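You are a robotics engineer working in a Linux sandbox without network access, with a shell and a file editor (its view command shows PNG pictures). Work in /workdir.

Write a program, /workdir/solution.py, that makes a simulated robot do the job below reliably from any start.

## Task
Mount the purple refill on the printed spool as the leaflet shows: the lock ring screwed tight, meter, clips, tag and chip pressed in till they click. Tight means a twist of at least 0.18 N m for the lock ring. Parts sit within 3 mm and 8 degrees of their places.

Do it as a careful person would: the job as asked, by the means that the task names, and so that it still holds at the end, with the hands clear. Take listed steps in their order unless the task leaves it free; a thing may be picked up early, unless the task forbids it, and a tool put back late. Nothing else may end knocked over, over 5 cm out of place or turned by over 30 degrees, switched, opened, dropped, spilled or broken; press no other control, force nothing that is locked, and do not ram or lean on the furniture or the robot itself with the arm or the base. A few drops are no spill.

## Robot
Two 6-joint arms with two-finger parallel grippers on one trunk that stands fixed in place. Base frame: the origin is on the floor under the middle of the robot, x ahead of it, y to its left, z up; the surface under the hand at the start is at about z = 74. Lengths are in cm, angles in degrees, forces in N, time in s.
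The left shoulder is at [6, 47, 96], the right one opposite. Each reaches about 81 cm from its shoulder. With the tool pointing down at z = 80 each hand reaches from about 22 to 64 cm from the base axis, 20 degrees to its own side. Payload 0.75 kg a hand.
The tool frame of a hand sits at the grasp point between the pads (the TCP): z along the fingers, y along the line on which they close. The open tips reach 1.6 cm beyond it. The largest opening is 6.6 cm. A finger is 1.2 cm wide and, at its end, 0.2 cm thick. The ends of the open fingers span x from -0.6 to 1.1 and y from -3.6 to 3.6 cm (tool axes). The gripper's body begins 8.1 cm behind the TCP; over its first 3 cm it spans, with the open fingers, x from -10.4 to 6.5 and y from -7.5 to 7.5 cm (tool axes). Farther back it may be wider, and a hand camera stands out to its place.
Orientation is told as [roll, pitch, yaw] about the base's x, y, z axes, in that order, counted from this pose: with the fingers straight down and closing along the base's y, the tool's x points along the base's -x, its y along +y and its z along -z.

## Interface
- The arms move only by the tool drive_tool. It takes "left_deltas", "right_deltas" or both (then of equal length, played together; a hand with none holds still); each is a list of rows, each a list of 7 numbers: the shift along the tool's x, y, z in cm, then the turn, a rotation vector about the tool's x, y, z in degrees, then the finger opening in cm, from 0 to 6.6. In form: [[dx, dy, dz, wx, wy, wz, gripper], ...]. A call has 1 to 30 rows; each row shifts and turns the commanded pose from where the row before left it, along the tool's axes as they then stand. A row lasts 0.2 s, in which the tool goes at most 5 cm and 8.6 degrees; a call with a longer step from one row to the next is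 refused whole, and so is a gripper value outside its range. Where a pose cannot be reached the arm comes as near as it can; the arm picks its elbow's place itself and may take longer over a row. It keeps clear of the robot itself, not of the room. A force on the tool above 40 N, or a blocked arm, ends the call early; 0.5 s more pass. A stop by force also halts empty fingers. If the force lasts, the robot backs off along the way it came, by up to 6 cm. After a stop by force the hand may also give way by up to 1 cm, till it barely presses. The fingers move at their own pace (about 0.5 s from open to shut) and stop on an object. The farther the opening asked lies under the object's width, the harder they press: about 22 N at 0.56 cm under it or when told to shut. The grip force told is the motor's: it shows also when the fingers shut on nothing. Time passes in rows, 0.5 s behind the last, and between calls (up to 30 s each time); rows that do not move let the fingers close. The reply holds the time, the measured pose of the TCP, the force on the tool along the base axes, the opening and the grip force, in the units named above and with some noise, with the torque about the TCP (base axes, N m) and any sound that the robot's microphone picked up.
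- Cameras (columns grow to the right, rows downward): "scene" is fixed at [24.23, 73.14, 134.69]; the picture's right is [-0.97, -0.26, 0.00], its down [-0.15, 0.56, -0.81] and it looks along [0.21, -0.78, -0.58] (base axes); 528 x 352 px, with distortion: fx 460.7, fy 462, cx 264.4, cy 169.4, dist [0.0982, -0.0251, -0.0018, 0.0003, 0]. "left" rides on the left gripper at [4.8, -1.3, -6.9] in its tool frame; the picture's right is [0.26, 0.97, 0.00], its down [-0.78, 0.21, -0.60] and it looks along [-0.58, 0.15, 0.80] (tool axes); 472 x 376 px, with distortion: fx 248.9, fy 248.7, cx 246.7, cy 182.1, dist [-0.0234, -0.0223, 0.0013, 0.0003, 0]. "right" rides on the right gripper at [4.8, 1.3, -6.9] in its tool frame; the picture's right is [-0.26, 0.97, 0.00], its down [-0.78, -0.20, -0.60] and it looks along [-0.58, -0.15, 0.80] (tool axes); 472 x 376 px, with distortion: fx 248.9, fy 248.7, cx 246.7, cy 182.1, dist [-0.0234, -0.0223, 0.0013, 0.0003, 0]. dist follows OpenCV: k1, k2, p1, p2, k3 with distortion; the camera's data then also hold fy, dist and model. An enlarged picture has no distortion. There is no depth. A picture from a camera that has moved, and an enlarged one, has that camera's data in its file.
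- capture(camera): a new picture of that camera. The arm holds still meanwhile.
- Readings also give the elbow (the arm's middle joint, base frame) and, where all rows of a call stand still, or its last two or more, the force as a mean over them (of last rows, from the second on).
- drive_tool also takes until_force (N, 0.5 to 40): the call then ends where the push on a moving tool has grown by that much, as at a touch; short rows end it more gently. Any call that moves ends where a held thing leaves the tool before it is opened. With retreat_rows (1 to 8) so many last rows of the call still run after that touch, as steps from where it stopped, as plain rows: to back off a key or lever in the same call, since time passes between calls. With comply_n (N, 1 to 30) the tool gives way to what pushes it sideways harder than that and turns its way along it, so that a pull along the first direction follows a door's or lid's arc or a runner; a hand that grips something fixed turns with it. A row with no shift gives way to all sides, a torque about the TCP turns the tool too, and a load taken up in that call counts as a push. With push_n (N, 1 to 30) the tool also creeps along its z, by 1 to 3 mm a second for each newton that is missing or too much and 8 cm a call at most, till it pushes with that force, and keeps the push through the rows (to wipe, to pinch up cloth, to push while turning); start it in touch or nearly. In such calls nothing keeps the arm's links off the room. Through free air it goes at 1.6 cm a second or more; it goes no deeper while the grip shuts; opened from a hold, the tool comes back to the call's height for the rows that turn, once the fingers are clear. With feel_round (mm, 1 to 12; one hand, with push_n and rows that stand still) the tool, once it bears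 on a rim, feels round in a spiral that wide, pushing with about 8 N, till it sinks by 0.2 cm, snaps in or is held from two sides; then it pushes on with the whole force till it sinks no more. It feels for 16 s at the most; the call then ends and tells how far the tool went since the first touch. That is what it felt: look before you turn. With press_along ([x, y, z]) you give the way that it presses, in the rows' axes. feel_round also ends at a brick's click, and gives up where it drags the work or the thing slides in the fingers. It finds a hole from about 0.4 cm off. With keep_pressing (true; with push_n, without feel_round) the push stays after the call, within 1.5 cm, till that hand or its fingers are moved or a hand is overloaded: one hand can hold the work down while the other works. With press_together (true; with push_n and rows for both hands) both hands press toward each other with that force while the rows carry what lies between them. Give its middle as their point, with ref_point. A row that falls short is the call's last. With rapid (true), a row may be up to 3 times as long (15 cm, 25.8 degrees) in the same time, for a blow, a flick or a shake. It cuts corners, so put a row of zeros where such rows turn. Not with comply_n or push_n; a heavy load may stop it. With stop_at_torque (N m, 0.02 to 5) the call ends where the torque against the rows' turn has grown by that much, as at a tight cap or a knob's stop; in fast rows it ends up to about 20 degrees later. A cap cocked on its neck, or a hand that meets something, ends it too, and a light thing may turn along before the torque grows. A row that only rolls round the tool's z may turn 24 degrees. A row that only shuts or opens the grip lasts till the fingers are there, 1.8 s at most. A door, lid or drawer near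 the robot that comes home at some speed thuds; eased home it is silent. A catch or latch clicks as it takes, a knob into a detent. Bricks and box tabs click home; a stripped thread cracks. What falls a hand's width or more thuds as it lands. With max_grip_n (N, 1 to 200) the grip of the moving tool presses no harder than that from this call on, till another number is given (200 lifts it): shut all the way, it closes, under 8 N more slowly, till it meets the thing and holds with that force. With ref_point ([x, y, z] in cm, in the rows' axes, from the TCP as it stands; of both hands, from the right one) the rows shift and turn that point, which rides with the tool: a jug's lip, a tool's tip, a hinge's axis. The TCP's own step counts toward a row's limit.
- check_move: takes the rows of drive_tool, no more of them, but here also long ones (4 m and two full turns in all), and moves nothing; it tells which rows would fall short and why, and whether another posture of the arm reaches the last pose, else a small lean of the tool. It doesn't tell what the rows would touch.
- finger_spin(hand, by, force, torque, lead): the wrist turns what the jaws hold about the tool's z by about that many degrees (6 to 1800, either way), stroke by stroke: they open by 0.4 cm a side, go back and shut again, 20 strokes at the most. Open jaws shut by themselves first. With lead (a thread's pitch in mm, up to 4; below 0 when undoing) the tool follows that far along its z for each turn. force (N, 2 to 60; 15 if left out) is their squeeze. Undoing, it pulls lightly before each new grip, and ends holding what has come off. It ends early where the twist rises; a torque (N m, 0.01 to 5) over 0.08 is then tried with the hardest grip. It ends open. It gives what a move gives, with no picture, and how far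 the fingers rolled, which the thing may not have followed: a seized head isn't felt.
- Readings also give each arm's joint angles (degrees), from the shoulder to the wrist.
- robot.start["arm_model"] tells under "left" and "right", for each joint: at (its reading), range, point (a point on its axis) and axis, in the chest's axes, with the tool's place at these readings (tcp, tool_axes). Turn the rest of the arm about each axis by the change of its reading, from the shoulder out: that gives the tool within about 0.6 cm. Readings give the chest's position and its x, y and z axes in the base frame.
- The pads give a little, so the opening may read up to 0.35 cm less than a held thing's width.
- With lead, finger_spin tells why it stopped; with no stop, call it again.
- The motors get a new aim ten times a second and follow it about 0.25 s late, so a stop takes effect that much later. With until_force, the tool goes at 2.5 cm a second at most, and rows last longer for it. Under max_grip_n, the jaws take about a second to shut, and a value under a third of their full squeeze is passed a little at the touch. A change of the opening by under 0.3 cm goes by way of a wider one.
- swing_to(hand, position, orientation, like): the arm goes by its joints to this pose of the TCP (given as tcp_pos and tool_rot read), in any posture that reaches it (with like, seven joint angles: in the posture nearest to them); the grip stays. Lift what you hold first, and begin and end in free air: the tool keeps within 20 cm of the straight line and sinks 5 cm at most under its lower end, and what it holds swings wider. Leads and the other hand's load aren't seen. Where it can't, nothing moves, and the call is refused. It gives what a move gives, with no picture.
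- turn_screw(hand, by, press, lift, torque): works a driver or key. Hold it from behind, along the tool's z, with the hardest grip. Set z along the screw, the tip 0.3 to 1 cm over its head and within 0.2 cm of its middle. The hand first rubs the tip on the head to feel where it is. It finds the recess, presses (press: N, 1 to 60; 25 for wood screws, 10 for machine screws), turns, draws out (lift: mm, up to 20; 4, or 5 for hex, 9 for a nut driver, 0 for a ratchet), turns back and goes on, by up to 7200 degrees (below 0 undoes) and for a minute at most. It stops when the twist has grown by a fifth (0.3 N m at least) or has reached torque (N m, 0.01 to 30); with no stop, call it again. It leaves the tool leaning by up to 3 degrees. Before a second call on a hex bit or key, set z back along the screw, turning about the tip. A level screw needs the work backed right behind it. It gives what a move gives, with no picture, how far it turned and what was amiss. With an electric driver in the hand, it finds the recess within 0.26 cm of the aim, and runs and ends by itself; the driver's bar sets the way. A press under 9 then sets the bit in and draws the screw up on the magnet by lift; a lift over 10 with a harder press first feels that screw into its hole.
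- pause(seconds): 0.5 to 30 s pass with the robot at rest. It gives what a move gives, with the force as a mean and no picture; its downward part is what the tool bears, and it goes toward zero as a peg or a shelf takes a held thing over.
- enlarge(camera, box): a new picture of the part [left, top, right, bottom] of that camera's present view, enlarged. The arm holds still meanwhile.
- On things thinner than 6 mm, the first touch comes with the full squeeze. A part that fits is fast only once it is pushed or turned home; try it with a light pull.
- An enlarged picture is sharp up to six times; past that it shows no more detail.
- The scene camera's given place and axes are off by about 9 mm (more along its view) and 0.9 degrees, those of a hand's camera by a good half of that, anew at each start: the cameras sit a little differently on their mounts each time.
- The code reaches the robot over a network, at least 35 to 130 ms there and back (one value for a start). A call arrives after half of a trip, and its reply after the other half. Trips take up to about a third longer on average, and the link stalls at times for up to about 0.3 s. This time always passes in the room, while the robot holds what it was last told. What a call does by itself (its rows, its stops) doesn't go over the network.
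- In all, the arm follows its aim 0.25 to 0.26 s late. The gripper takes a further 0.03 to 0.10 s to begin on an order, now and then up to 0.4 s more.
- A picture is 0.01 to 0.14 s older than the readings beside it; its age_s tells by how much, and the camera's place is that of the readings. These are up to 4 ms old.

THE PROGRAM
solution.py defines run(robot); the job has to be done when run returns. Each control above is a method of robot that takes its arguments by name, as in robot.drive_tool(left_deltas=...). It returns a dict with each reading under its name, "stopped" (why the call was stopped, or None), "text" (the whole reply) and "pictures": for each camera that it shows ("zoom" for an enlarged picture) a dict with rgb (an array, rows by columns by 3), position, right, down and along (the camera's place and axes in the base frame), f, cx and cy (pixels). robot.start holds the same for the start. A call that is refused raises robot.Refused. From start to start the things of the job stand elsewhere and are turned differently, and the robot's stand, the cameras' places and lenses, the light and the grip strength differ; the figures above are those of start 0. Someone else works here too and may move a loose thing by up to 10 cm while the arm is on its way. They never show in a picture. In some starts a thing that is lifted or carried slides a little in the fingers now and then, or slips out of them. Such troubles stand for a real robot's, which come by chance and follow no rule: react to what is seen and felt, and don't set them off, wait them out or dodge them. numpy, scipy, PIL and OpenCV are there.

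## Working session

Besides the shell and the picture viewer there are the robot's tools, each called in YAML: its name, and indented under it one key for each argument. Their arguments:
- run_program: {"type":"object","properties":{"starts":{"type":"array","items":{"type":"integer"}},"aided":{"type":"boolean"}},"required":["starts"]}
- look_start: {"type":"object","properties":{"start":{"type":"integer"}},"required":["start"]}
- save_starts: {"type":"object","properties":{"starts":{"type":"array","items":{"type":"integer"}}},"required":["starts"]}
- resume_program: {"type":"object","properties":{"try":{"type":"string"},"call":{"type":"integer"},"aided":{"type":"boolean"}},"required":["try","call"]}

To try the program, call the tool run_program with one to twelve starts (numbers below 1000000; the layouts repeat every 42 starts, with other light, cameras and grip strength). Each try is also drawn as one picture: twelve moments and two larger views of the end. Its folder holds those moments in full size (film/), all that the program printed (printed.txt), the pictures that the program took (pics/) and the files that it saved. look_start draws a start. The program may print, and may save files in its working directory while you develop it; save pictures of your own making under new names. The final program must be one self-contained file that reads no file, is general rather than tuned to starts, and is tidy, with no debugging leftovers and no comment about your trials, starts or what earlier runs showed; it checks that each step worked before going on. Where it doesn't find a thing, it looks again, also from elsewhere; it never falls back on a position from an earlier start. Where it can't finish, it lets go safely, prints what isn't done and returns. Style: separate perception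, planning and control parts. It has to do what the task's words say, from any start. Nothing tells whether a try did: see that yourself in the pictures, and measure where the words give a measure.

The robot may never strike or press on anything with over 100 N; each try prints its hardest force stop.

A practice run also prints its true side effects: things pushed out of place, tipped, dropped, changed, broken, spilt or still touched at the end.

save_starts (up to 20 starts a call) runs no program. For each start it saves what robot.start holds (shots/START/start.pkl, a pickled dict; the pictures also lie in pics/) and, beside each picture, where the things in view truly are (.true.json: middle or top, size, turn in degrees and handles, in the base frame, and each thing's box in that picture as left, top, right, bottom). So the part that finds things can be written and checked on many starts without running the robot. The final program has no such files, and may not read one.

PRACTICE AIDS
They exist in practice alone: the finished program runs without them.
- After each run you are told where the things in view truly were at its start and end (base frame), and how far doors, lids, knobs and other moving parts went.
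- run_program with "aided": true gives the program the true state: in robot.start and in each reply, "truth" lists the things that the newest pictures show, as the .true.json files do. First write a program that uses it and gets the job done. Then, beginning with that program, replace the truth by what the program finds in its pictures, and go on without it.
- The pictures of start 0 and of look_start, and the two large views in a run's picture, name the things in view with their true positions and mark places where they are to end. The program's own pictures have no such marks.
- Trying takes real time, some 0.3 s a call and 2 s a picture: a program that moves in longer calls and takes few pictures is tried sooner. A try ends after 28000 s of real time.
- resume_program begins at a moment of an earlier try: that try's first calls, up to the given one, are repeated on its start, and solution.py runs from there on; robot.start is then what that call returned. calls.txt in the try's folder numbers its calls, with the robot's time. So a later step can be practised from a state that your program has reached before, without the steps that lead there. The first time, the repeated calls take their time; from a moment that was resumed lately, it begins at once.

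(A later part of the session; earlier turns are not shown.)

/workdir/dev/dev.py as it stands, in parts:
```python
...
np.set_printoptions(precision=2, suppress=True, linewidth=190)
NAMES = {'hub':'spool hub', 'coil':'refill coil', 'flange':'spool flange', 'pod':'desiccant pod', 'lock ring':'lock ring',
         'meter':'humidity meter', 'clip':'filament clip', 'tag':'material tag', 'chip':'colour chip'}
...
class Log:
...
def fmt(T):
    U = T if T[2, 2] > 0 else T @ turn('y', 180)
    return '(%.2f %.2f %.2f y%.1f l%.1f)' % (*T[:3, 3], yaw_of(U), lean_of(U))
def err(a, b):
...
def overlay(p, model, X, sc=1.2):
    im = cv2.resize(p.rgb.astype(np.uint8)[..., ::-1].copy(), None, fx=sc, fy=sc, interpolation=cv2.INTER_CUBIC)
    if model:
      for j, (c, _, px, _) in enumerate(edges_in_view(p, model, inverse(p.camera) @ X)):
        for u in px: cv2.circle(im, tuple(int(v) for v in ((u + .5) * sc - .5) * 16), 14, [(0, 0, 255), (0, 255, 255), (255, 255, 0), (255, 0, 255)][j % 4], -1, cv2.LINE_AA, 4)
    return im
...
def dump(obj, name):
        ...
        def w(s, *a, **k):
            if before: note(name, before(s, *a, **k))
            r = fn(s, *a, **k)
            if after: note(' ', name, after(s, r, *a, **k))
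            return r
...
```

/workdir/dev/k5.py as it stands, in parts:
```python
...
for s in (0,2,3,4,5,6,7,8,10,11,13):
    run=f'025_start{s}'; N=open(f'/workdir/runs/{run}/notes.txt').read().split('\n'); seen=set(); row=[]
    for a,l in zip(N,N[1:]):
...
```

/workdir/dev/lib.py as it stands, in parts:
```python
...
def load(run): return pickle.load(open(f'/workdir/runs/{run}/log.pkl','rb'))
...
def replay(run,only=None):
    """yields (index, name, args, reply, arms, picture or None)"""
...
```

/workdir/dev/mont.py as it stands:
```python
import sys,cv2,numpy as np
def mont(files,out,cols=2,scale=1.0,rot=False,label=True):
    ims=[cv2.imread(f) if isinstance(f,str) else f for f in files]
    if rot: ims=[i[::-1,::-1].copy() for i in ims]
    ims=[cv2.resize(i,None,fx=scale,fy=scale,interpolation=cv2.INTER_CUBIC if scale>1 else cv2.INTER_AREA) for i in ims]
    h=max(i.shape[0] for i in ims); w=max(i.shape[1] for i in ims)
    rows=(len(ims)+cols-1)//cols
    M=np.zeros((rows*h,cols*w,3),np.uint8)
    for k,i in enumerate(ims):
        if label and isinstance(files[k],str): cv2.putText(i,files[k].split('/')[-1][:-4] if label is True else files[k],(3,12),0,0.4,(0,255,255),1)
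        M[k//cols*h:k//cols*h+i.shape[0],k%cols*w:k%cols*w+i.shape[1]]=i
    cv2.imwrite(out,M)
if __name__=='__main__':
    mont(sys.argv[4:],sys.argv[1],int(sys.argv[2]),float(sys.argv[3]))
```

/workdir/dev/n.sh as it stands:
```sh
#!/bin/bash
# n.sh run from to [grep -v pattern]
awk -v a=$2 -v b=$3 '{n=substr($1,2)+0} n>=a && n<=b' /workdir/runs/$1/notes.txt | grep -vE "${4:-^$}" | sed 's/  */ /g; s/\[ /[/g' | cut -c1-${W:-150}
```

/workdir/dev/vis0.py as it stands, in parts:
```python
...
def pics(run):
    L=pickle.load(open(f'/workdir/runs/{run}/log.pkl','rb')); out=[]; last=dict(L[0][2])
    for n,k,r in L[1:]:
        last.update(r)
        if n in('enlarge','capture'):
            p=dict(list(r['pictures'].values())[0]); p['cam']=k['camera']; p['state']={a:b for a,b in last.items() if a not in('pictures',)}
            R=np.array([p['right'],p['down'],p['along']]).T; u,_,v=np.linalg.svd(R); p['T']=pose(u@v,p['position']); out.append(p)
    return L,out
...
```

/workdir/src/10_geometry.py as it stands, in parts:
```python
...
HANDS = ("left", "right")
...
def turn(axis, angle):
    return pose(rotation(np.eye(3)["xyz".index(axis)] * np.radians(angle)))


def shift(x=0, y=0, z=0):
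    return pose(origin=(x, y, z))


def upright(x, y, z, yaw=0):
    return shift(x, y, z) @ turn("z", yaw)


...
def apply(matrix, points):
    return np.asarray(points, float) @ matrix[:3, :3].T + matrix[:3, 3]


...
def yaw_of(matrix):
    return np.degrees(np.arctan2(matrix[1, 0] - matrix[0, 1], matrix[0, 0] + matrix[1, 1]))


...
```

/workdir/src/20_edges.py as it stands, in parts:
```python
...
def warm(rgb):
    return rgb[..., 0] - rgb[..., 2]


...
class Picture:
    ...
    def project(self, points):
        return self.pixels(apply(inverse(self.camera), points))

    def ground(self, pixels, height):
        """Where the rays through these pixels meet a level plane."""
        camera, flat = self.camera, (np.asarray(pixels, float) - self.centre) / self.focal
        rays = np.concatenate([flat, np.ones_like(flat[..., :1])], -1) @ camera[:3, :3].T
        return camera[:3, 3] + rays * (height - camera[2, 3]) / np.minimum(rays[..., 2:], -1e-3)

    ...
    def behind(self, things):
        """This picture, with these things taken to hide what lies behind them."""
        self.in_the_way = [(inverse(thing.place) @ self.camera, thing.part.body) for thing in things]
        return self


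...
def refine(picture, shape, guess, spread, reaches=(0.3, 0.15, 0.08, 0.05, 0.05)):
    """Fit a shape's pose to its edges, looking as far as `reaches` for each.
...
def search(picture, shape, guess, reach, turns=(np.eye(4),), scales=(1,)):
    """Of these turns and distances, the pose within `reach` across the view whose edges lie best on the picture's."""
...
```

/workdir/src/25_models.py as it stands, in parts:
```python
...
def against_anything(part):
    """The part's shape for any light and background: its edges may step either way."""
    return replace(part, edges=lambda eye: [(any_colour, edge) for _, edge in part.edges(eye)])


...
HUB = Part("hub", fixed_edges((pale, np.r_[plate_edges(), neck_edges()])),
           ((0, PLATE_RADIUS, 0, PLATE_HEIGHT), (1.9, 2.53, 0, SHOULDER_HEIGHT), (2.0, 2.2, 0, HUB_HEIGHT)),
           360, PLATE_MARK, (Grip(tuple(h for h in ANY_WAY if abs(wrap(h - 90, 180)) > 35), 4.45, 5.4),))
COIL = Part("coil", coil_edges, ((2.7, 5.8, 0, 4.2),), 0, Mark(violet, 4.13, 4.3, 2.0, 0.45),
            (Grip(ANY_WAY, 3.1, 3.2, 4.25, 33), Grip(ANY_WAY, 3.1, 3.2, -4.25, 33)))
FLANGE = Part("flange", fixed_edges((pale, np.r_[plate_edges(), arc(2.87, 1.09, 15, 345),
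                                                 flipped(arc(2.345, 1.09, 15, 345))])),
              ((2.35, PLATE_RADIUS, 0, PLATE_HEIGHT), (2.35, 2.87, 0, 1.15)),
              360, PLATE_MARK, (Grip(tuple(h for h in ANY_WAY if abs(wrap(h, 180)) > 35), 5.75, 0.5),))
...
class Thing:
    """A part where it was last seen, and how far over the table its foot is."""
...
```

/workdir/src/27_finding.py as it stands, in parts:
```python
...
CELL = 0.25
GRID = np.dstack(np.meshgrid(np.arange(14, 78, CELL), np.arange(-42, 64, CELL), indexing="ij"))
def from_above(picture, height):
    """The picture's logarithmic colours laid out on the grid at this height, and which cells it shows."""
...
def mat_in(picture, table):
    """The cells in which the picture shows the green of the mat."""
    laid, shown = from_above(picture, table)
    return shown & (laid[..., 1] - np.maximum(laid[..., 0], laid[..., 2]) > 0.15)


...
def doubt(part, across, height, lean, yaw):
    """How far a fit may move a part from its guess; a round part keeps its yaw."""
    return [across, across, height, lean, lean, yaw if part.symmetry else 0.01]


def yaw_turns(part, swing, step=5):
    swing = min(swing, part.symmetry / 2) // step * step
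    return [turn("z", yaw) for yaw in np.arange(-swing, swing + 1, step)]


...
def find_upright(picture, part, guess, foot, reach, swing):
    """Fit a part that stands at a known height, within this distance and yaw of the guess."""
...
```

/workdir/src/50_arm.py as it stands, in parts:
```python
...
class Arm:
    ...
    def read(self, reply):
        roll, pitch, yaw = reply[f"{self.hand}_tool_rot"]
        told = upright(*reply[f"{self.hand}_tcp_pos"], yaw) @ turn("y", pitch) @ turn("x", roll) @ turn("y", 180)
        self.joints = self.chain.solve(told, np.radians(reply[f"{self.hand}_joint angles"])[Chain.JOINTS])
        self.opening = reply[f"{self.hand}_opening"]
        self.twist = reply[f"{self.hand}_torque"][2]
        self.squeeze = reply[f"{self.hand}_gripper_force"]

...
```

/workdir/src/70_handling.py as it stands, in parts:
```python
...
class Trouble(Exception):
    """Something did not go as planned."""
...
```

View /workdir/shots/2/pics/000_scene.png

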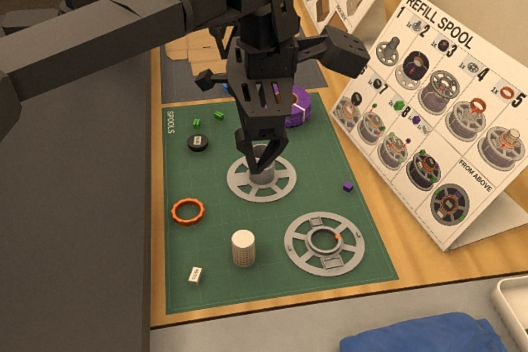

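```bash
cd /workdir/dev && cat > t2.py <<'E'
from lib import *
import re
outs=[]
for run in sys.argv[1:]:
    L=load(run); txt=open(f'/workdir/runs/{run}/notes.txt').read()
    a=int(re.search(r'#(\d+) STEP the hub',txt)[1]); b=int(re.search(r'#(\d+) (take|STEP the coil)',txt[txt.index('STEP the hub'):])[1])
    idx={i for i in range(a,b) if L[i][0]=='enlarge' and L[i][1]['box'][2]-L[i][1]['box'][0]>470}
    leaf=[t for e in L for t in e[2].get('truth',[]) if 'leaf' in t['name']][0]
    best=np.zeros(GRID.shape[:2]+(3,)); sc=np.full(GRID.shape[:2],-9.); mat=False; pics=[]
    for i,n,k,r,arms,p in replay(run,idx):
        laid,shown=from_above(p,74.05); w=np.where(shown,warm(laid)+5*mat_in(p,74.05),-9); up=w>sc; sc[up]=w[up]; best[up]=np.exp(laid[up])-10; mat=mat|mat_in(p,74.05); pics.append((laid,shown))
    pickle.dump((pics,leaf),open(f'/tmp/ov_{run}.pkl','wb'))
    im=np.clip(best,0,255).astype(np.uint8)[...,::-1].copy()
    F=upright(*leaf['centre'],leaf['yaw']); c=apply(F,[[-21,-9.65,0],[21,-9.65,0],[21,9.65,0],[-21,9.65,0]])
    cv2.polylines(im,[np.int32((c[:,1::-1]-[-42,14])/CELL)],True,(0,0,255),1)
    cv2.imwrite(f'/tmp/ov_{run}.jpg',im[::-1,::-1]); outs.append(f'/tmp/ov_{run}.jpg')
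    foot=np.array([sc[int((x-14)/CELL),int((y+42)/CELL)] for x,y,_ in apply(F,[[u,-9.65+v,0] for v in (-1.2,1.2) for u in (-10,0,10)]).clip(-41,77)])
    print(run,len(idx),foot)
os.system('python mont.py /tmp/m.png 4 0.8 '+' '.join(outs))
E
python t2.py 025_start{0,2,3,4,5,6,7,8,10,11,13} 028_start12
```

```text
025_start0 6 [0.82 0.82 0.78 0.4  0.38 0.3 ]
025_start2 6 [0.79 0.8  0.76 0.23 0.24 0.31]
025_start3 12 [0.82 0.78 0.77 0.3  0.34 0.37]
025_start4 6 [0.87 0.83 0.83 0.28 0.26 0.31]
025_start5 6 [0.81 0.76 0.75 0.3  0.32 0.28]
025_start6 6 [0.78 0.78 0.75 0.22 0.34 0.23]
025_start7 6 [0.83 0.81 0.8  0.27 0.7  0.81]
025_start8 6 [0.85 0.83 0.68 0.39 0.32 0.4 ]
025_start10 17 [5.03 5.16 0.75 0.45 0.29 0.28]
025_start11 6 [0.8  0.74 0.79 0.22 0.32 0.3 ]
025_start13 5 [0.76 0.79 0.73 0.18 0.17 0.21]
028_start12 24 [0.75 0.74 0.68 0.29 0.24 0.29]
```

View /tmp/m.png

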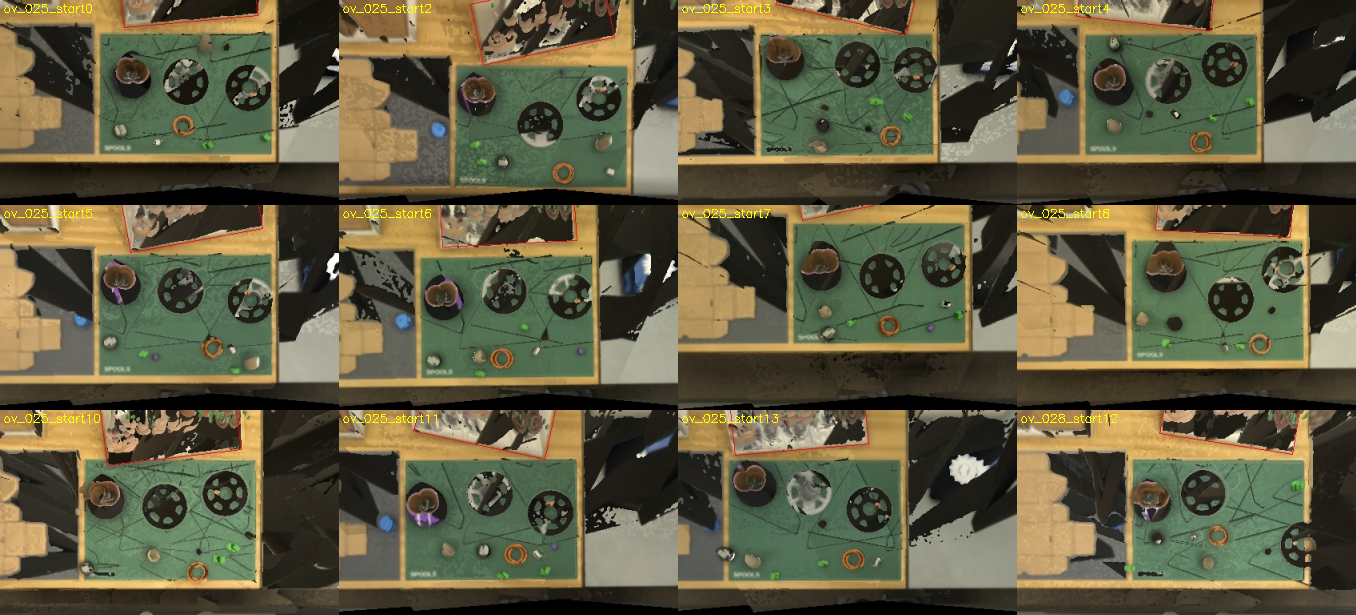

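```bash
cd /workdir && grep -H "Trouble" runs/02[3-8]*/notes.txt | grep -E "slipped|not where|get hold" | sed 's/runs.//; s/.notes.txt//' | cut -c1-130; cat > dev/t3.py <<'E'
from lib import *
import re
for f in sorted(glob.glob('/workdir/runs/02[3-8]*/notes.txt')):
    run=f.split('/')[-2]; txt=open(f).read()
    for m in re.finditer(r'#(\d+) PRINT Trouble.*the (.*) slipped',txt):
        n=int(m[1]); L=load(run); name=NAMES[m[2]]
        if n>=len(L): continue
        t0=re.findall(r'#(\d+) take .*',txt[:m.start()])[-1]
        print(run,n,name,'take at',t0)
        for i in range(n-3,n+1):
            r=L[i][2]
            if 'left_tcp_pos' in r: print('   ',i,L[i][0],r['time_s'],[(r[h+'_tcp_pos'],r[h+'_opening']) for h in HANDS if h+'_deltas' in L[i][1]],len(list(L[i][1].values())[0]),r['stopped'],r.get('heard'))
        for i in range(n,min(n+25,len(L))):
            T=[t for t in L[i][2].get('truth',[]) if t['name']==name]
            if T: print('    after',T[0]['centre'],T[0]['tilt'],T[0]['foot_top_z']); break
E
cd dev; python t3.py | cut -c1-200
```

```text
025_start0:#445 PRINT Trouble with the pod: the pod slipped out of the fingers.
025_start10:#185 PRINT Trouble with the flange: the flange slipped out of the fingers.
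025_start10:#328 PRINT Trouble with the lock ring: the lock ring is not where it was.
025_start13:#175 PRINT Trouble with the lock ring: the lock ring is not where it was.
025_start5:#548 PRINT Trouble with the clip: the clip is not where it was.
025_start7:#507 PRINT Trouble with the flange: the flange slipped out of the fingers.
025_start7:#683 PRINT Trouble with the flange: the flange slipped out of the fingers.
025_start8:#349 PRINT Trouble with the flange: the hub is not where it was.
028_start12:#301 PRINT Trouble with the flange: the flange slipped out of the fingers.
025_start0 445 desiccant pod take at 432
    442 drive_tool 494.5 [([39.26, 9.29, 81.46], 3.55)] 4 None None
    444 drive_tool 495.6 [([39.21, 9.32, 83.49], 3.74)] 2 None None
    445 drive_tool 496.8 [([39.19, 9.3, 83.55], 0.0)] 1 stopped in row 1 (left hand): the held thing left the tool; the commanded pose is now the measured one None
    after [39.1, 9.7, 76.8] 0 [74.0, 79.7]
025_start10 185 spool flange take at 172
    182 drive_tool 196.1 [([51.17, -5.87, 77.58], 5.6)] 5 None None
    184 drive_tool 197.7 [([51.32, -6.0, 78.59], 5.72)] 2 None None
    185 drive_tool 198.9 [([51.35, -5.98, 78.76], 0.0)] 1 stopped in row 1 (right hand): the held thing left the tool; the commanded pose is now the measured one None
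    after [51.5, -6.6, 74.6] 0 [74.0, 75.2]
025_start7 507 spool flange take at 491
    504 drive_tool 577.2 [([58.69, -18.26, 77.56], 5.61)] 5 None None
    506 drive_tool 578.9 [([58.79, -18.2, 82.74], 5.58)] 3 None None
    507 drive_tool 579.9 [([58.78, -18.11, 83.35], 0.0)] 4 stopped in row 2 (right hand): the held thing left the tool; the commanded pose is now the measured one None
    after [57.3, -19.1, 74.9] 2 [73.9, 75.9]
025_start7 683 spool flange take at 669
    681 drive_tool 788.1 [([61.53, -18.5, 79.11], 5.59)] 2 None None
    682 drive_tool 789.9 [([55.02, -18.18, 79.37], 1.34)] 4 None None
    683 drive_tool 790.7 [([55.02, -18.16, 79.4], 0.0)] 1 stopped in row 1 (right hand): the held thing left the tool; the commanded pose is now the measured one None
    after [55.2, -17.9, 74.6] 0 [74.0, 75.2]
028_start12 301 spool flange take at 287
    299 drive_tool 350.8 [([35.4, -25.21, 79.13], 5.63)] 2 None None
    300 drive_tool 352.8 [([36.06, -18.18, 79.17], 5.6)] 7 None None
    301 drive_tool 353.8 [([36.14, -18.12, 79.31], 0.0)] 3 stopped in row 2 (right hand): the held thing left the tool; the commanded pose is now the measured one None
    after [36.7, -18.4, 75.3] 6 [73.9, 76.7]
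```

```bash
cd /workdir && cat > dev/t3.py <<'E'
from lib import *
import re
for f in sorted(glob.glob('/workdir/runs/02[3-8]*/notes.txt')):
    run=f.split('/')[-2]; cur=None; out=[]
    for l in open(f):
        m=re.match(r'#(\d+) take (\w+)',l)
        if m: cur=m[2]; t0=int(m[1])
        if 'slack' in l: out.append(f'{cur}@+{int(l.split()[0][1:])-t0}:'+'/'.join(l.split()[2:]))
        m=re.match(r'#(\d+) +check_hold (\w+).*\) \[(.*?)\]',l)
        if m:
            v=np.array(m[3].split(),float)
            if abs(v[2])>0.2 or np.abs(v[3:5]).max()>4: out.append(f'HOLD {cur}@+{int(m[1])-t0} dz{v[2]} r{np.abs(v[3:5]).max():.0f}')
    print(run,out)
E
cd dev; python t3.py | cut -c1-420
```

```text
023_start0 []
023_start1 []
023_start12 []
023_start15 []
023_start4 []
023_start5 []
023_start7 []
023_start8 []
024_start1 []
024_start15 ['HOLD clip@+25 dz-0.22 r0']
024_start9 ['HOLD tag@+25 dz-0.14 r4']
025_start0 ['HOLD coil@+21 dz-0.29 r1', 'pod@+12:0.2/3.74']
025_start10 ['flange@+12:0.6/5.72']
025_start11 []
025_start12 []
025_start13 ['HOLD lock@+18 dz-0.52 r2']
025_start2 ['HOLD flange@+32 dz0.03 r6', 'HOLD flange@+49 dz0.03 r11']
025_start3 []
025_start4 ['HOLD meter@+23 dz-0.27 r2']
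025_start5 []
025_start6 []
025_start7 ['HOLD flange@+35 dz-0.38 r1', 'HOLD flange@+51 dz0.03 r18', 'HOLD flange@+72 dz0.02 r13', 'flange@+13:0.1/1.34']
025_start8 ['HOLD flange@+53 dz0.01 r4']
026_start11 []
027_start2 []
027_start6 []
028_start12 []
028_start2 ['HOLD lock@+37 dz0.11 r6', 'HOLD lock@+46 dz0.04 r6', 'HOLD lock@+60 dz0.09 r6', 'HOLD lock@+72 dz0.1 r10']
```

```bash
cd /workdir && dev/n.sh 028_start12 287 420 'descend' | grep -E "take|hold|flange|survey" | head -40; dev/n.sh 025_start7 505 560 'descend' | grep -E "flange" | head
```

```text
#287 take flange right final=True w=5.75 from (35.49 -24.93 76.18 y130.1 l0.0) to (37.11 -3.91 80.71 y15.2 l0.2) t=334
#289 locate flange s0.75 c1.00 (35.67 -24.99 74.12 y84.8 l0.3) T[-0.03 0.10 0.12 y-0 tilt0]
#292 locate flange s0.65 c0.84 (35.59 -25.06 74.13 y84.9 l0.3) T[-0.11 0.04 0.13 y-0 tilt0]
#296 check_hold flange s0.63 c0.70 (35.58 -25.13 74.15 y84.8 l0.6) [0.04 -0.04 0.02 0.1 -0.37 -0.07] T[-0.12 0.07 0.15 y-0 tilt0] open 5.63
#298 check_hold flange s0.63 c0.71 (35.61 -25.13 76.12 y84.7 l0.7) [-0. -0. 0. 0.06 -0.03 -0.05] T[-0.19 0.07 0.12 y-0 tilt0] open 5.63
#301 PRINT Trouble with the flange: the flange slipped out of the fingers.
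#301 survey 
#308 identify flange s0.37 c0.71 (37.01 -19.18 74.02 y47.9 l0.2) T[0.31 -0.79 0.12 y2 tilt6]
#327 identify flange s0.28 c1.00 (36.83 -18.43 74.22 y45.6 l0.1) T[0.13 -0.03 0.32 y-0 tilt6]
#345 identify flange s0.35 c1.00 (36.64 -18.39 74.24 y46.4 l0.1) T[-0.06 0.01 0.34 y0 tilt6]
#354 identify flange s0.28 c0.96 (36.52 -19.27 74.11 y44.8 l0.1) T[-0.18 -0.87 0.21 y-1 tilt6]
#362 identify flange s0.34 c0.99 (36.90 -18.48 74.24 y44.9 l0.2) T[0.20 -0.08 0.34 y-1 tilt6]
#368 identify flange s0.33 c0.66 (37.00 -19.31 74.09 y47.1 l0.2) T[0.30 -0.91 0.19 y1 tilt6]
#369 identify flange s0.12 c0.82 (71.92 -14.38 74.06 y-133.1 l0.1) T[35.22 4.02 0.16 y-179 tilt6]
#370 identify flange s0.00 c0.96 (72.10 26.74 74.08 y88.1 l0.0) T[35.40 45.14 0.18 y42 tilt6]
#376 identify flange s0.08 c0.38 (58.08 -34.28 74.07 y129.2 l0.0) T[21.38 -15.88 0.17 y83 tilt6]
#377 identify flange s0.19 c0.36 (64.74 57.80 74.08 y129.1 l0.0) T[28.04 76.20 0.18 y83 tilt6]
#378 identify flange s0.08 c0.59 (64.91 -29.18 74.08 y83.6 l0.0) T[28.21 -10.78 0.18 y38 tilt6]
#384 identify flange s0.14 c0.19 (68.78 -15.03 74.03 y-172.8 l0.0) T[32.08 3.37 0.13 y141 tilt6]
#385 identify flange s0.04 c0.89 (73.76 46.32 74.10 y12.1 l0.1) T[37.06 64.72 0.20 y-34 tilt6]
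#386 identify flange s0.01 c0.97 (69.32 26.01 74.08 y-91.9 l0.0) T[32.62 44.41 0.18 y-138 tilt6]
#392 identify flange s0.19 c0.97 (77.28 12.50 74.07 y164.5 l0.1) T[40.58 30.90 0.17 y119 tilt6]
#393 identify flange s0.05 c0.97 (74.68 46.88 74.06 y-4.2 l0.0) T[37.98 65.28 0.16 y-50 tilt6]
#394 identify flange s0.06 c0.98 (74.66 51.00 74.07 y-60.4 l0.0) T[37.96 69.40 0.17 y-106 tilt6]
#402 identify flange s0.27 c0.99 (36.84 -18.42 74.15 y44.6 l0.2) T[0.14 -0.02 0.25 y-1 tilt6]
#403 identify flange s0.11 c0.97 (71.77 -18.09 74.11 y-7.0 l0.1) T[35.07 0.31 0.21 y-53 tilt6]
#404 identify flange s0.10 c0.98 (73.93 -10.73 74.08 y57.1 l0.1) T[37.23 7.67 0.18 y11 tilt6]
#410 identify flange s0.09 c0.94 (70.84 1.36 74.06 y-80.2 l0.1) T[34.14 19.76 0.16 y-126 tilt6]
#411 identify flange s0.03 c0.97 (58.76 -29.91 74.08 y-96.3 l0.0) T[22.06 -11.51 0.18 y-142 tilt6]
#412 identify flange s0.02 c0.97 (54.74 -30.00 74.08 y-96.4 l0.0) T[18.04 -11.60 0.18 y-142 tilt6]
#419 identify flange s0.06 c0.91 (24.06 44.89 74.06 y176.7 l0.0) T[-12.64 63.29 0.16 y131 tilt6]
#420 identify flange s0.05 c0.95 (24.06 40.86 74.06 y176.8 l0.0) T[-12.64 59.26 0.16 y131 tilt6]
#505 check_hold flange s0.83 c0.68 (58.80 -18.14 74.99 y-156.2 l0.8) [0. 0. 0. 0.01 0.01 -0.03] T[0.31 -0.04 -0.01 y-0 tilt1] open 5.61
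#507 PRINT Trouble with the flange: the flange slipped out of the fingers.
#520 identify flange s0.91 c0.98 (57.46 -19.07 73.73 y-137.2 l0.2) T[0.16 0.03 -0.27 y1 tilt0]
#536 take flange right final=True w=5.75 from (57.34 -18.94 76.07 y-2.2 l10.0) to (42.52 -13.31 80.75 y-8.5 l9.7) t=604
#538 locate flange s0.88 c1.00 (57.50 -19.17 73.88 y-137.1 l0.3) T[0.21 -0.07 -0.12 y1 tilt0]
#541 locate flange s0.87 c0.81 (57.56 -19.19 73.88 y-137.1 l0.4) T[0.27 -0.09 -0.12 y1 tilt0]
#547 check_hold flange s0.77 c0.71 (57.69 -19.20 73.84 y-136.7 l0.4) [0.12 -0. -0.04 -0. 0.05 0.46] T[0.19 -0.11 -0.16 y0 tilt0] open 5.59
#549 check_hold flange s0.77 c0.71 (57.55 -19.40 74.90 y-136.9 l0.9) [0. 0. -0. 0.04 0. -0.01] T[0.25 -0.10 -0.10 y0 tilt1] open 5.59
#559 check_hold flange s0.74 c0.71 (42.49 -13.14 82.57 y-160.7 l0.8) [-0. -0. 0. -0.01 -0.02 -0.04] T[0.30 -0.14 0.07 y0 tilt0] open 5.59
```

```bash
cd /workdir/dev && cat > t4.py <<'E'
from lib import *
def find_leaning(picture, part, guess):
    fits = []
    for lean, way in product((7, 17), range(0, 360, 60)):
        propped = shift(z=part.radius * np.sin(np.radians(lean))) @ turn("z", way) @ turn("x", lean) @ turn("z", -way)
        place = search(picture, part, guess @ propped, 2.0, yaw_turns(part, 180, 6))
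        fits.append(refine(picture, part, place, doubt(part, 1, 1, 8, 5), (0.5, 0.3, 0.2, 0.12, 0.08, 0.05, 0.05)))
    print([round(f.support,2) for f in fits])
    return max(fits, key=lambda fit: fit.support)
outs=[]
for i,n,k,r,arms,p in replay('028_start12',{308,327,345,354,362,368,402,369,377,392}):
    mid=p.ground(p.size/2,74.4); g=upright(*mid[:2],74.05)
    t0=time.time(); f0=find_upright(p,FLANGE,g,74.05,1.0,180); t1=time.time(); f=find_leaning(p,FLANGE,g)
    print(i,'%.2f'%f0.support,'%.2f %.2f'%(f.support,f.coverage),fmt(f.place),'%.1f %.1f'%(t1-t0,time.time()-t1))
    cv2.imwrite(f'/tmp/l{i}.jpg',overlay(p,FLANGE,f.place)); outs.append(f'/tmp/l{i}.jpg')
os.system('python mont.py /tmp/m.png 4 0.6 '+' '.join(outs[:8]))
E
python t4.py | sed 's/np.float64//g'
```

```text
[(0.13), (0.13), (0.12), (0.08), (0.06), (0.11), (0.13), (0.14), (0.11), (0.09), (0.11), (0.11)]
308 0.12 0.14 0.79 (33.33 -5.31 75.69 y173.6 l16.9) 0.1 0.9
[(0.74), (0.72), (0.72), (0.7), (0.72), (0.73), (0.73), (0.69), (0.75), (0.69), (0.21), (0.68)]
327 0.28 0.75 1.00 (36.58 -18.23 74.90 y45.8 l6.0) 0.1 1.5
[(0.64), (0.66), (0.65), (0.18), (0.65), (0.67), (0.12), (0.11), (0.12), (0.15), (0.12), (0.32)]
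345 0.07 0.67 1.00 (36.43 -18.11 74.89 y-134.1 l5.8) 0.1 1.1
[(0.13), (0.13), (0.13), (0.16), (0.08), (0.1), (0.17), (0.13), (0.13), (0.13), (0.11), (0.17)]
354 0.29 0.17 0.85 (43.95 -16.48 74.32 y1.2 l14.7) 0.1 0.9
[(0.74), (0.74), (0.73), (0.73), (0.74), (0.68), (0.77), (0.73), (0.7), (0.74), (0.18), (0.75)]
362 0.33 0.77 1.00 (36.71 -18.36 74.87 y45.9 l6.3) 0.1 1.2
[(0.12), (0.22), (0.22), (0.1), (0.09), (0.12), (0.13), (0.18), (0.14), (0.13), (0.11), (0.11)]
368 0.12 0.22 0.60 (36.08 -3.67 76.12 y-47.9 l4.9) 0.1 0.8
[(0.2), (0.17), (0.21), (0.15), (0.16), (0.14), (0.2), (0.16), (0.15), (0.18), (0.16), (0.17)]
369 0.16 0.21 0.62 (73.41 -17.12 75.13 y131.4 l4.5) 0.1 1.0
[(0.13), (0.14), (0.06), (0.1), (0.13), (0.11), (0.12), (0.11), (0.12), (0.19), (0.1), (0.17)]
377 0.08 0.19 0.34 (70.73 37.61 77.57 y-121.6 l17.7) 0.1 0.8
[(0.18), (0.23), (0.16), (0.24), (0.21), (0.2), (0.17), (0.22), (0.24), (0.2), (0.12), (0.14)]
392 0.18 0.24 0.89 (77.04 10.09 74.10 y-173.6 l8.5) 0.1 1.1
[(0.72), (0.71), (0.7), (0.7), (0.71), (0.73), (0.71), (0.74), (0.76), (0.71), (0.22), (0.64)]
402 0.27 0.76 1.00 (36.56 -18.26 74.90 y45.8 l6.0) 0.1 1.5
```

```bash
cd /workdir/dev && cat > t5.py <<'E'
from lib import *
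import re
outs=[]
for f in sorted(glob.glob('/workdir/runs/02[4-8]*/notes.txt')):
    run=f.split('/')[-2]; txt=open(f).read()
    m=re.search(r'#(\d+) +check_seat flange s\S+ c\S+ \((\S+) (\S+) (\S+) y(\S+)',txt)
    if not m or not txt.startswith('#0'): continue
    for i,n,k,r,arms,p in replay(run,{int(m[1])}):
        X=upright(float(m[2]),float(m[3]),float(m[4]),float(m[5]))
        F=refine(p.behind([Thing(HUB,X@shift(z=-4.6))]),FLANGE,X,doubt(FLANGE,.5,.2,.5,2)).place
        T={t['name']:t for t in r['truth']}; d=np.subtract(T['spool hub']['centre'][:2],T['spool flange']['centre'][:2]); dy=T['spool hub']['yaw']-T['spool flange']['yaw']
        p.behind([Thing(FLANGE,F),Thing(COIL,F@shift(z=-4.25))]); s=f'{run} true {d} {dy:.0f}'
        for shape in (HUB,against_anything(HUB)):
            g=refine(p,shape,F@shift(z=-4.6),doubt(HUB,.15,.05,.2,3),(.2,.1,.06,.04,.04))
            e=apply(g.place,[0,0,4.6])-F[:3,3]; s+=' | s%.2f c%.2f %s y%.1f'%(g.support,g.coverage,e-np.r_[d,0],yaw_of(g.place)-yaw_of(F)-dy)
            if shape is HUB:
                im=overlay(p,HUB,g.place,3); c=(p.project(apply(g.place,[0,0,7.1]))*3).astype(int); cv2.imwrite(f'/tmp/n{run}.jpg',im[max(c[1]-170,0):c[1]+170,max(c[0]-170,0):c[0]+170]); outs.append(f'/tmp/n{run}.jpg')
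        print(s)
os.system('python mont.py /tmp/m.png 4 1 '+' '.join(outs[:8]))
E
python t5.py
```

```text
024_start1 true [0.1 0.1] -2 | s0.61 c0.29 [-0.07 -0.07 -0.01] y360.2 | s0.65 c0.29 [-0.07 -0.07 -0.01] y360.3
024_start15 true [0. 0.] 1 | s0.85 c0.33 [-0.02 -0.04 -0.01] y-0.9 | s0.77 c0.33 [-0.02 -0.04 -0.01] y-0.7
024_start9 true [0.  0.1] 2 | s0.69 c0.29 [-0.01 -0.06 -0.01] y0.0 | s0.72 c0.29 [-0.   -0.06 -0.02] y-0.0
025_start0 true [-0.1  0. ] -3 | s0.85 c0.33 [ 0.03 -0.01 -0.03] y-0.5 | s0.82 c0.32 [ 0.03 -0.01 -0.03] y-0.5
025_start10 true [-0.1 -0.1] 1 | s0.64 c0.30 [ 0.04  0.04 -0.01] y0.0 | s0.69 c0.30 [ 0.04  0.04 -0.01] y0.0
025_start11 true [-0.1  0.1] -4 | s0.60 c0.32 [ 0.03 -0.1  -0.02] y2.6 | s0.59 c0.32 [ 0.03 -0.1  -0.02] y2.7
025_start13 true [ 0.1 -0.1] -5 | s0.80 c0.29 [-0.05  0.06 -0.01] y0.3 | s0.69 c0.29 [-0.05  0.06 -0.01] y0.4
025_start2 true [0. 0.] 4 | s0.81 c0.37 [-0.02 -0.07 -0.04] y-1.1 | s0.79 c0.37 [-0.02 -0.07 -0.04] y-1.2
025_start3 true [0. 0.] 0 | s0.83 c0.30 [ 0.    0.03 -0.01] y0.3 | s0.78 c0.30 [ 0.    0.03 -0.01] y0.4
025_start4 true [0. 0.] 1 | s0.71 c0.29 [ 0.04 -0.03 -0.01] y-1.0 | s0.68 c0.29 [ 0.04 -0.03 -0.01] y-1.1
025_start5 true [-0.1  0. ] -1 | s0.71 c0.31 [ 0.06 -0.02 -0.01] y0.2 | s0.68 c0.31 [ 0.06 -0.03 -0.01] y0.1
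025_start6 true [0.1 0. ] 0 | s0.73 c0.29 [-0.07 -0.04 -0.02] y-1.1 | s0.68 c0.29 [-0.07 -0.04 -0.01] y-1.3
025_start7 true [0. 0.] 3 | s0.77 c0.29 [ 0.06 -0.04 -0.01] y-0.1 | s0.84 c0.29 [ 0.06 -0.04 -0.02] y0.0
028_start2 true [-0.1  0. ] -1 | s0.81 c0.35 [ 0.07 -0.01 -0.02] y0.1 | s0.73 c0.35 [ 0.07 -0.01 -0.02] y0.1
```

View /tmp/m.png

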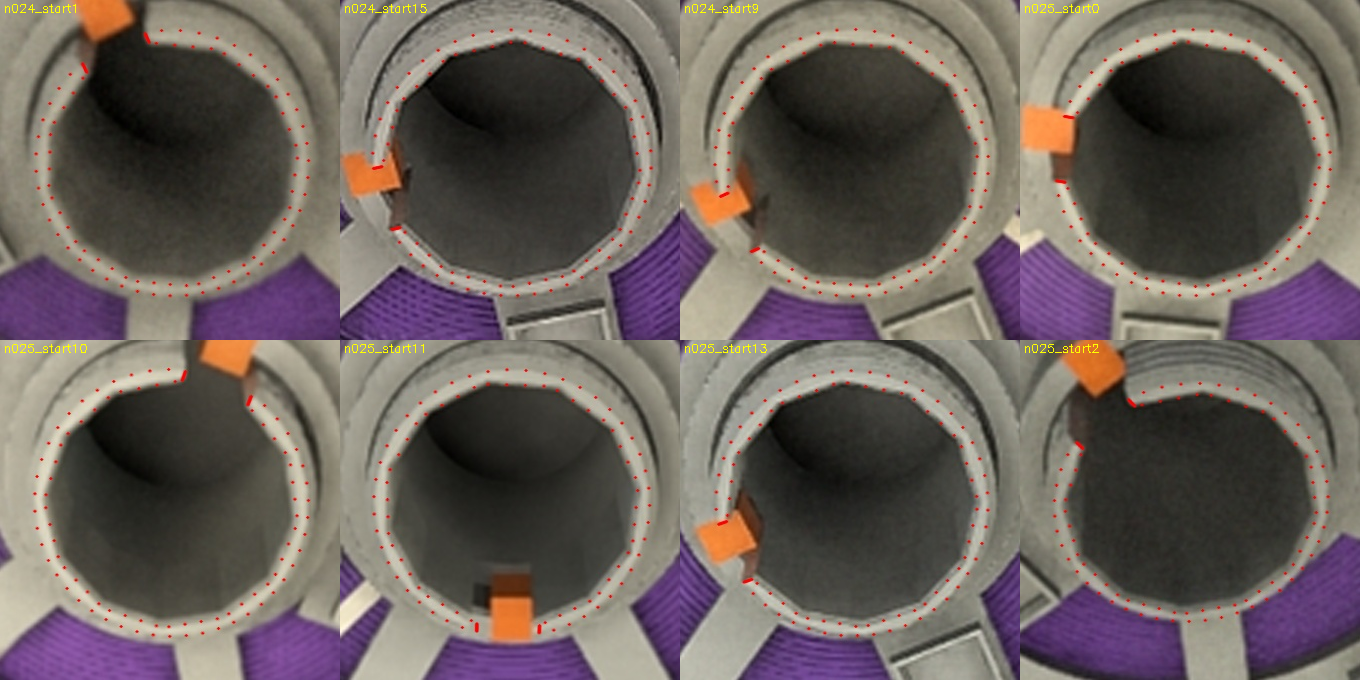

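```bash
cd /workdir/dev && cat > t3.py <<'E'
from lib import *
import re, collections
D=collections.defaultdict(list)
for f in sorted(glob.glob('/workdir/runs/02[5-8]*/notes.txt')):
    run=f.split('/')[-2]; cur=None
    for l in open(f):
        m=re.match(r'#(\d+) take (\w+)',l)
        if m: cur=m[2]
        m=re.match(r'#(\d+) +follow (\w+) s(\S+) c(\S+)',l)
        if m: D[cur,m[2]].append((float(m[3]),float(m[4]),run[2]+'_'+run[9:]))
for k,v in D.items():
    v.sort(); print(k,len(v),'median %.2f c%.2f'%tuple(np.median([x[:2] for x in v],0)),' '.join('%.2f/%.2f(%s)'%x for x in v[:9]))
E
python t3.py
```

```text
('coil', 'hub') 24 median 0.49 c0.18 0.34/0.18(8_2) 0.34/0.19(5_0) 0.35/0.20(5_0) 0.38/0.22(5_4) 0.40/0.06(5_7) 0.42/0.17(5_13) 0.42/0.18(5_2) 0.42/0.21(5_11) 0.42/0.21(5_4)
('flange', 'hub') 74 median 0.33 c0.14 0.02/0.14(5_8) 0.02/0.15(5_8) 0.03/0.16(5_8) 0.04/0.14(5_8) 0.04/0.15(5_8) 0.05/0.10(5_8) 0.05/0.15(5_8) 0.05/0.16(5_8) 0.06/0.14(5_8)
('lock', 'flange') 27 median 0.80 c0.43 0.08/0.38(8_2) 0.08/0.41(8_2) 0.09/0.36(8_2) 0.11/0.41(8_2) 0.14/0.41(8_2) 0.65/0.46(8_2) 0.69/0.45(8_2) 0.70/0.53(5_4) 0.74/0.51(5_4)
('lock', 'hub') 27 median 0.51 c0.15 0.03/0.09(8_2) 0.05/0.20(8_2) 0.10/0.16(8_2) 0.12/0.10(8_2) 0.16/0.05(8_2) 0.17/0.22(8_2) 0.21/0.12(8_2) 0.38/0.14(5_11) 0.38/0.18(5_13)
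('pod', 'flange') 17 median 0.86 c0.38 0.76/0.43(5_4) 0.77/0.44(5_4) 0.78/0.38(5_7) 0.83/0.35(8_2) 0.83/0.39(5_10) 0.84/0.32(5_7) 0.84/0.39(5_10) 0.85/0.34(5_0) 0.86/0.42(5_11)
('pod', 'hub') 17 median 0.75 c0.13 0.52/0.08(8_2) 0.60/0.13(5_4) 0.67/0.13(5_3) 0.70/0.13(5_10) 0.73/0.12(5_0) 0.73/0.13(5_10) 0.74/0.12(5_13) 0.74/0.12(5_13) 0.75/0.14(5_4)
('meter', 'flange') 17 median 0.88 c0.36 0.73/0.43(8_2) 0.74/0.37(5_10) 0.76/0.41(5_10) 0.80/0.46(5_4) 0.85/0.30(5_7) 0.85/0.46(5_4) 0.86/0.32(5_0) 0.87/0.39(5_11) 0.88/0.31(5_7)
('clip', 'flange') 32 median 0.80 c0.22 0.47/0.13(5_10) 0.62/0.12(5_4) 0.62/0.34(8_2) 0.64/0.12(5_4) 0.64/0.19(5_0) 0.64/0.21(5_0) 0.70/0.13(5_3) 0.71/0.32(5_5) 0.72/0.10(5_0)
('tag', 'flange') 15 median 0.90 c0.22 0.76/0.20(5_0) 0.80/0.18(5_0) 0.82/0.20(5_5) 0.83/0.23(5_3) 0.84/0.18(5_7) 0.84/0.22(5_3) 0.86/0.26(8_2) 0.90/0.22(5_7) 0.91/0.18(5_13)
('chip', 'flange') 14 median 0.86 c0.21 0.80/0.13(5_3) 0.81/0.21(5_10) 0.82/0.17(5_5) 0.83/0.22(5_0) 0.85/0.16(5_5) 0.85/0.17(5_10) 0.85/0.22(5_13) 0.87/0.14(5_3) 0.87/0.20(5_13)
```

```bash
cd /workdir && for r in runs/02[578]_*; do echo -n "${r#runs/}: "; awk '/take /{c=$3} c=="flange" && /(follow|locate) hub/{printf "%s%s%s/%s ", $1, substr($2,1,1), $4, $5} c=="flange" && /slide_on/{printf "%s ", $3}' $r/notes.txt | cut -c1-220; echo; done | grep -v '^$'; python dev/mont.py /tmp/m.png 3 0.8 $(ls runs/028_start2/o/*follow_hub.jpg | head -3) $(ls runs/025_start8/o/*follow_hub.jpg | head -4|tail -2) $(ls runs/025_start3/o/*follow_hub.jpg | head -3 | tail -1)
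```

```text
025_start0: #231ls1.00/c0.02 #234fs0.53/c0.12 #239fs0.43/c0.12 
025_start10: #240ls0.75/c0.39 #292ls0.79/c0.09 #297fs0.55/c0.12 #303fs0.50/c0.11 
025_start11: #179ls0.78/c0.11 #182fs0.34/c0.08 #185fs0.28/c0.11 
025_start12: 
025_start13: #148ls0.76/c0.15 #151fs0.43/c0.14 #155fs0.33/c0.14 
025_start2: #162ls1.00/c0.04 #167fs0.50/c0.13 #170fs0.59/c0.14 #177fs0.23/c0.15 #182fs0.20/c0.15 #194fs0.51/c0.15 #240ls0.67/c0.40 #261ls0.93/c0.08 #266fs0.52/c0.14 #270fs0.44/c0.13 
025_start3: #234ls0.78/c0.10 #239fs0.38/c0.09 #242fs0.42/c0.10 
025_start4: #240ls0.73/c0.13 #245fs0.64/c0.12 #251fs0.61/c0.12 
025_start5: #213ls0.69/c0.16 #218fs0.59/c0.13 #222fs0.69/c0.13 
025_start6: #203ls0.69/c0.14 #208fs0.49/c0.14 #214fs0.49/c0.13 
025_start7: #273ls0.93/c0.04 #278fs0.53/c0.17 #284fs0.56/c0.15 #291fs0.45/c0.15 #297fs0.52/c0.14 #308fs0.40/c0.14 #314fs0.55/c0.14 #370ls0.83/c0.40 #392ls0.93/c0.08 #397fs0.45/c0.14 #400fs0.39/c0.15 #408fs0.32/c0.10 #413fs0.43/c0.14
025_start8: #225ls0.92/c0.05 #228fs0.46/c0.10 #233fs0.33/c0.13 #243fs0.29/c0.07 #249fs0.15/c0.15 #262fs0.21/c0.12 #268fs0.24/c0.12 #324ls0.78/c0.40 #349ls0.38/c0.07 #395ls0.83/c0.40 #419ls0.82/c0.05 #422fs0.31/c0.15 #427fs0.23/c0.15
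027_start2: 
027_start6: 
028_start12: 
028_start2: #160ls0.58/c0.13 #164fs0.33/c0.14 True 
```

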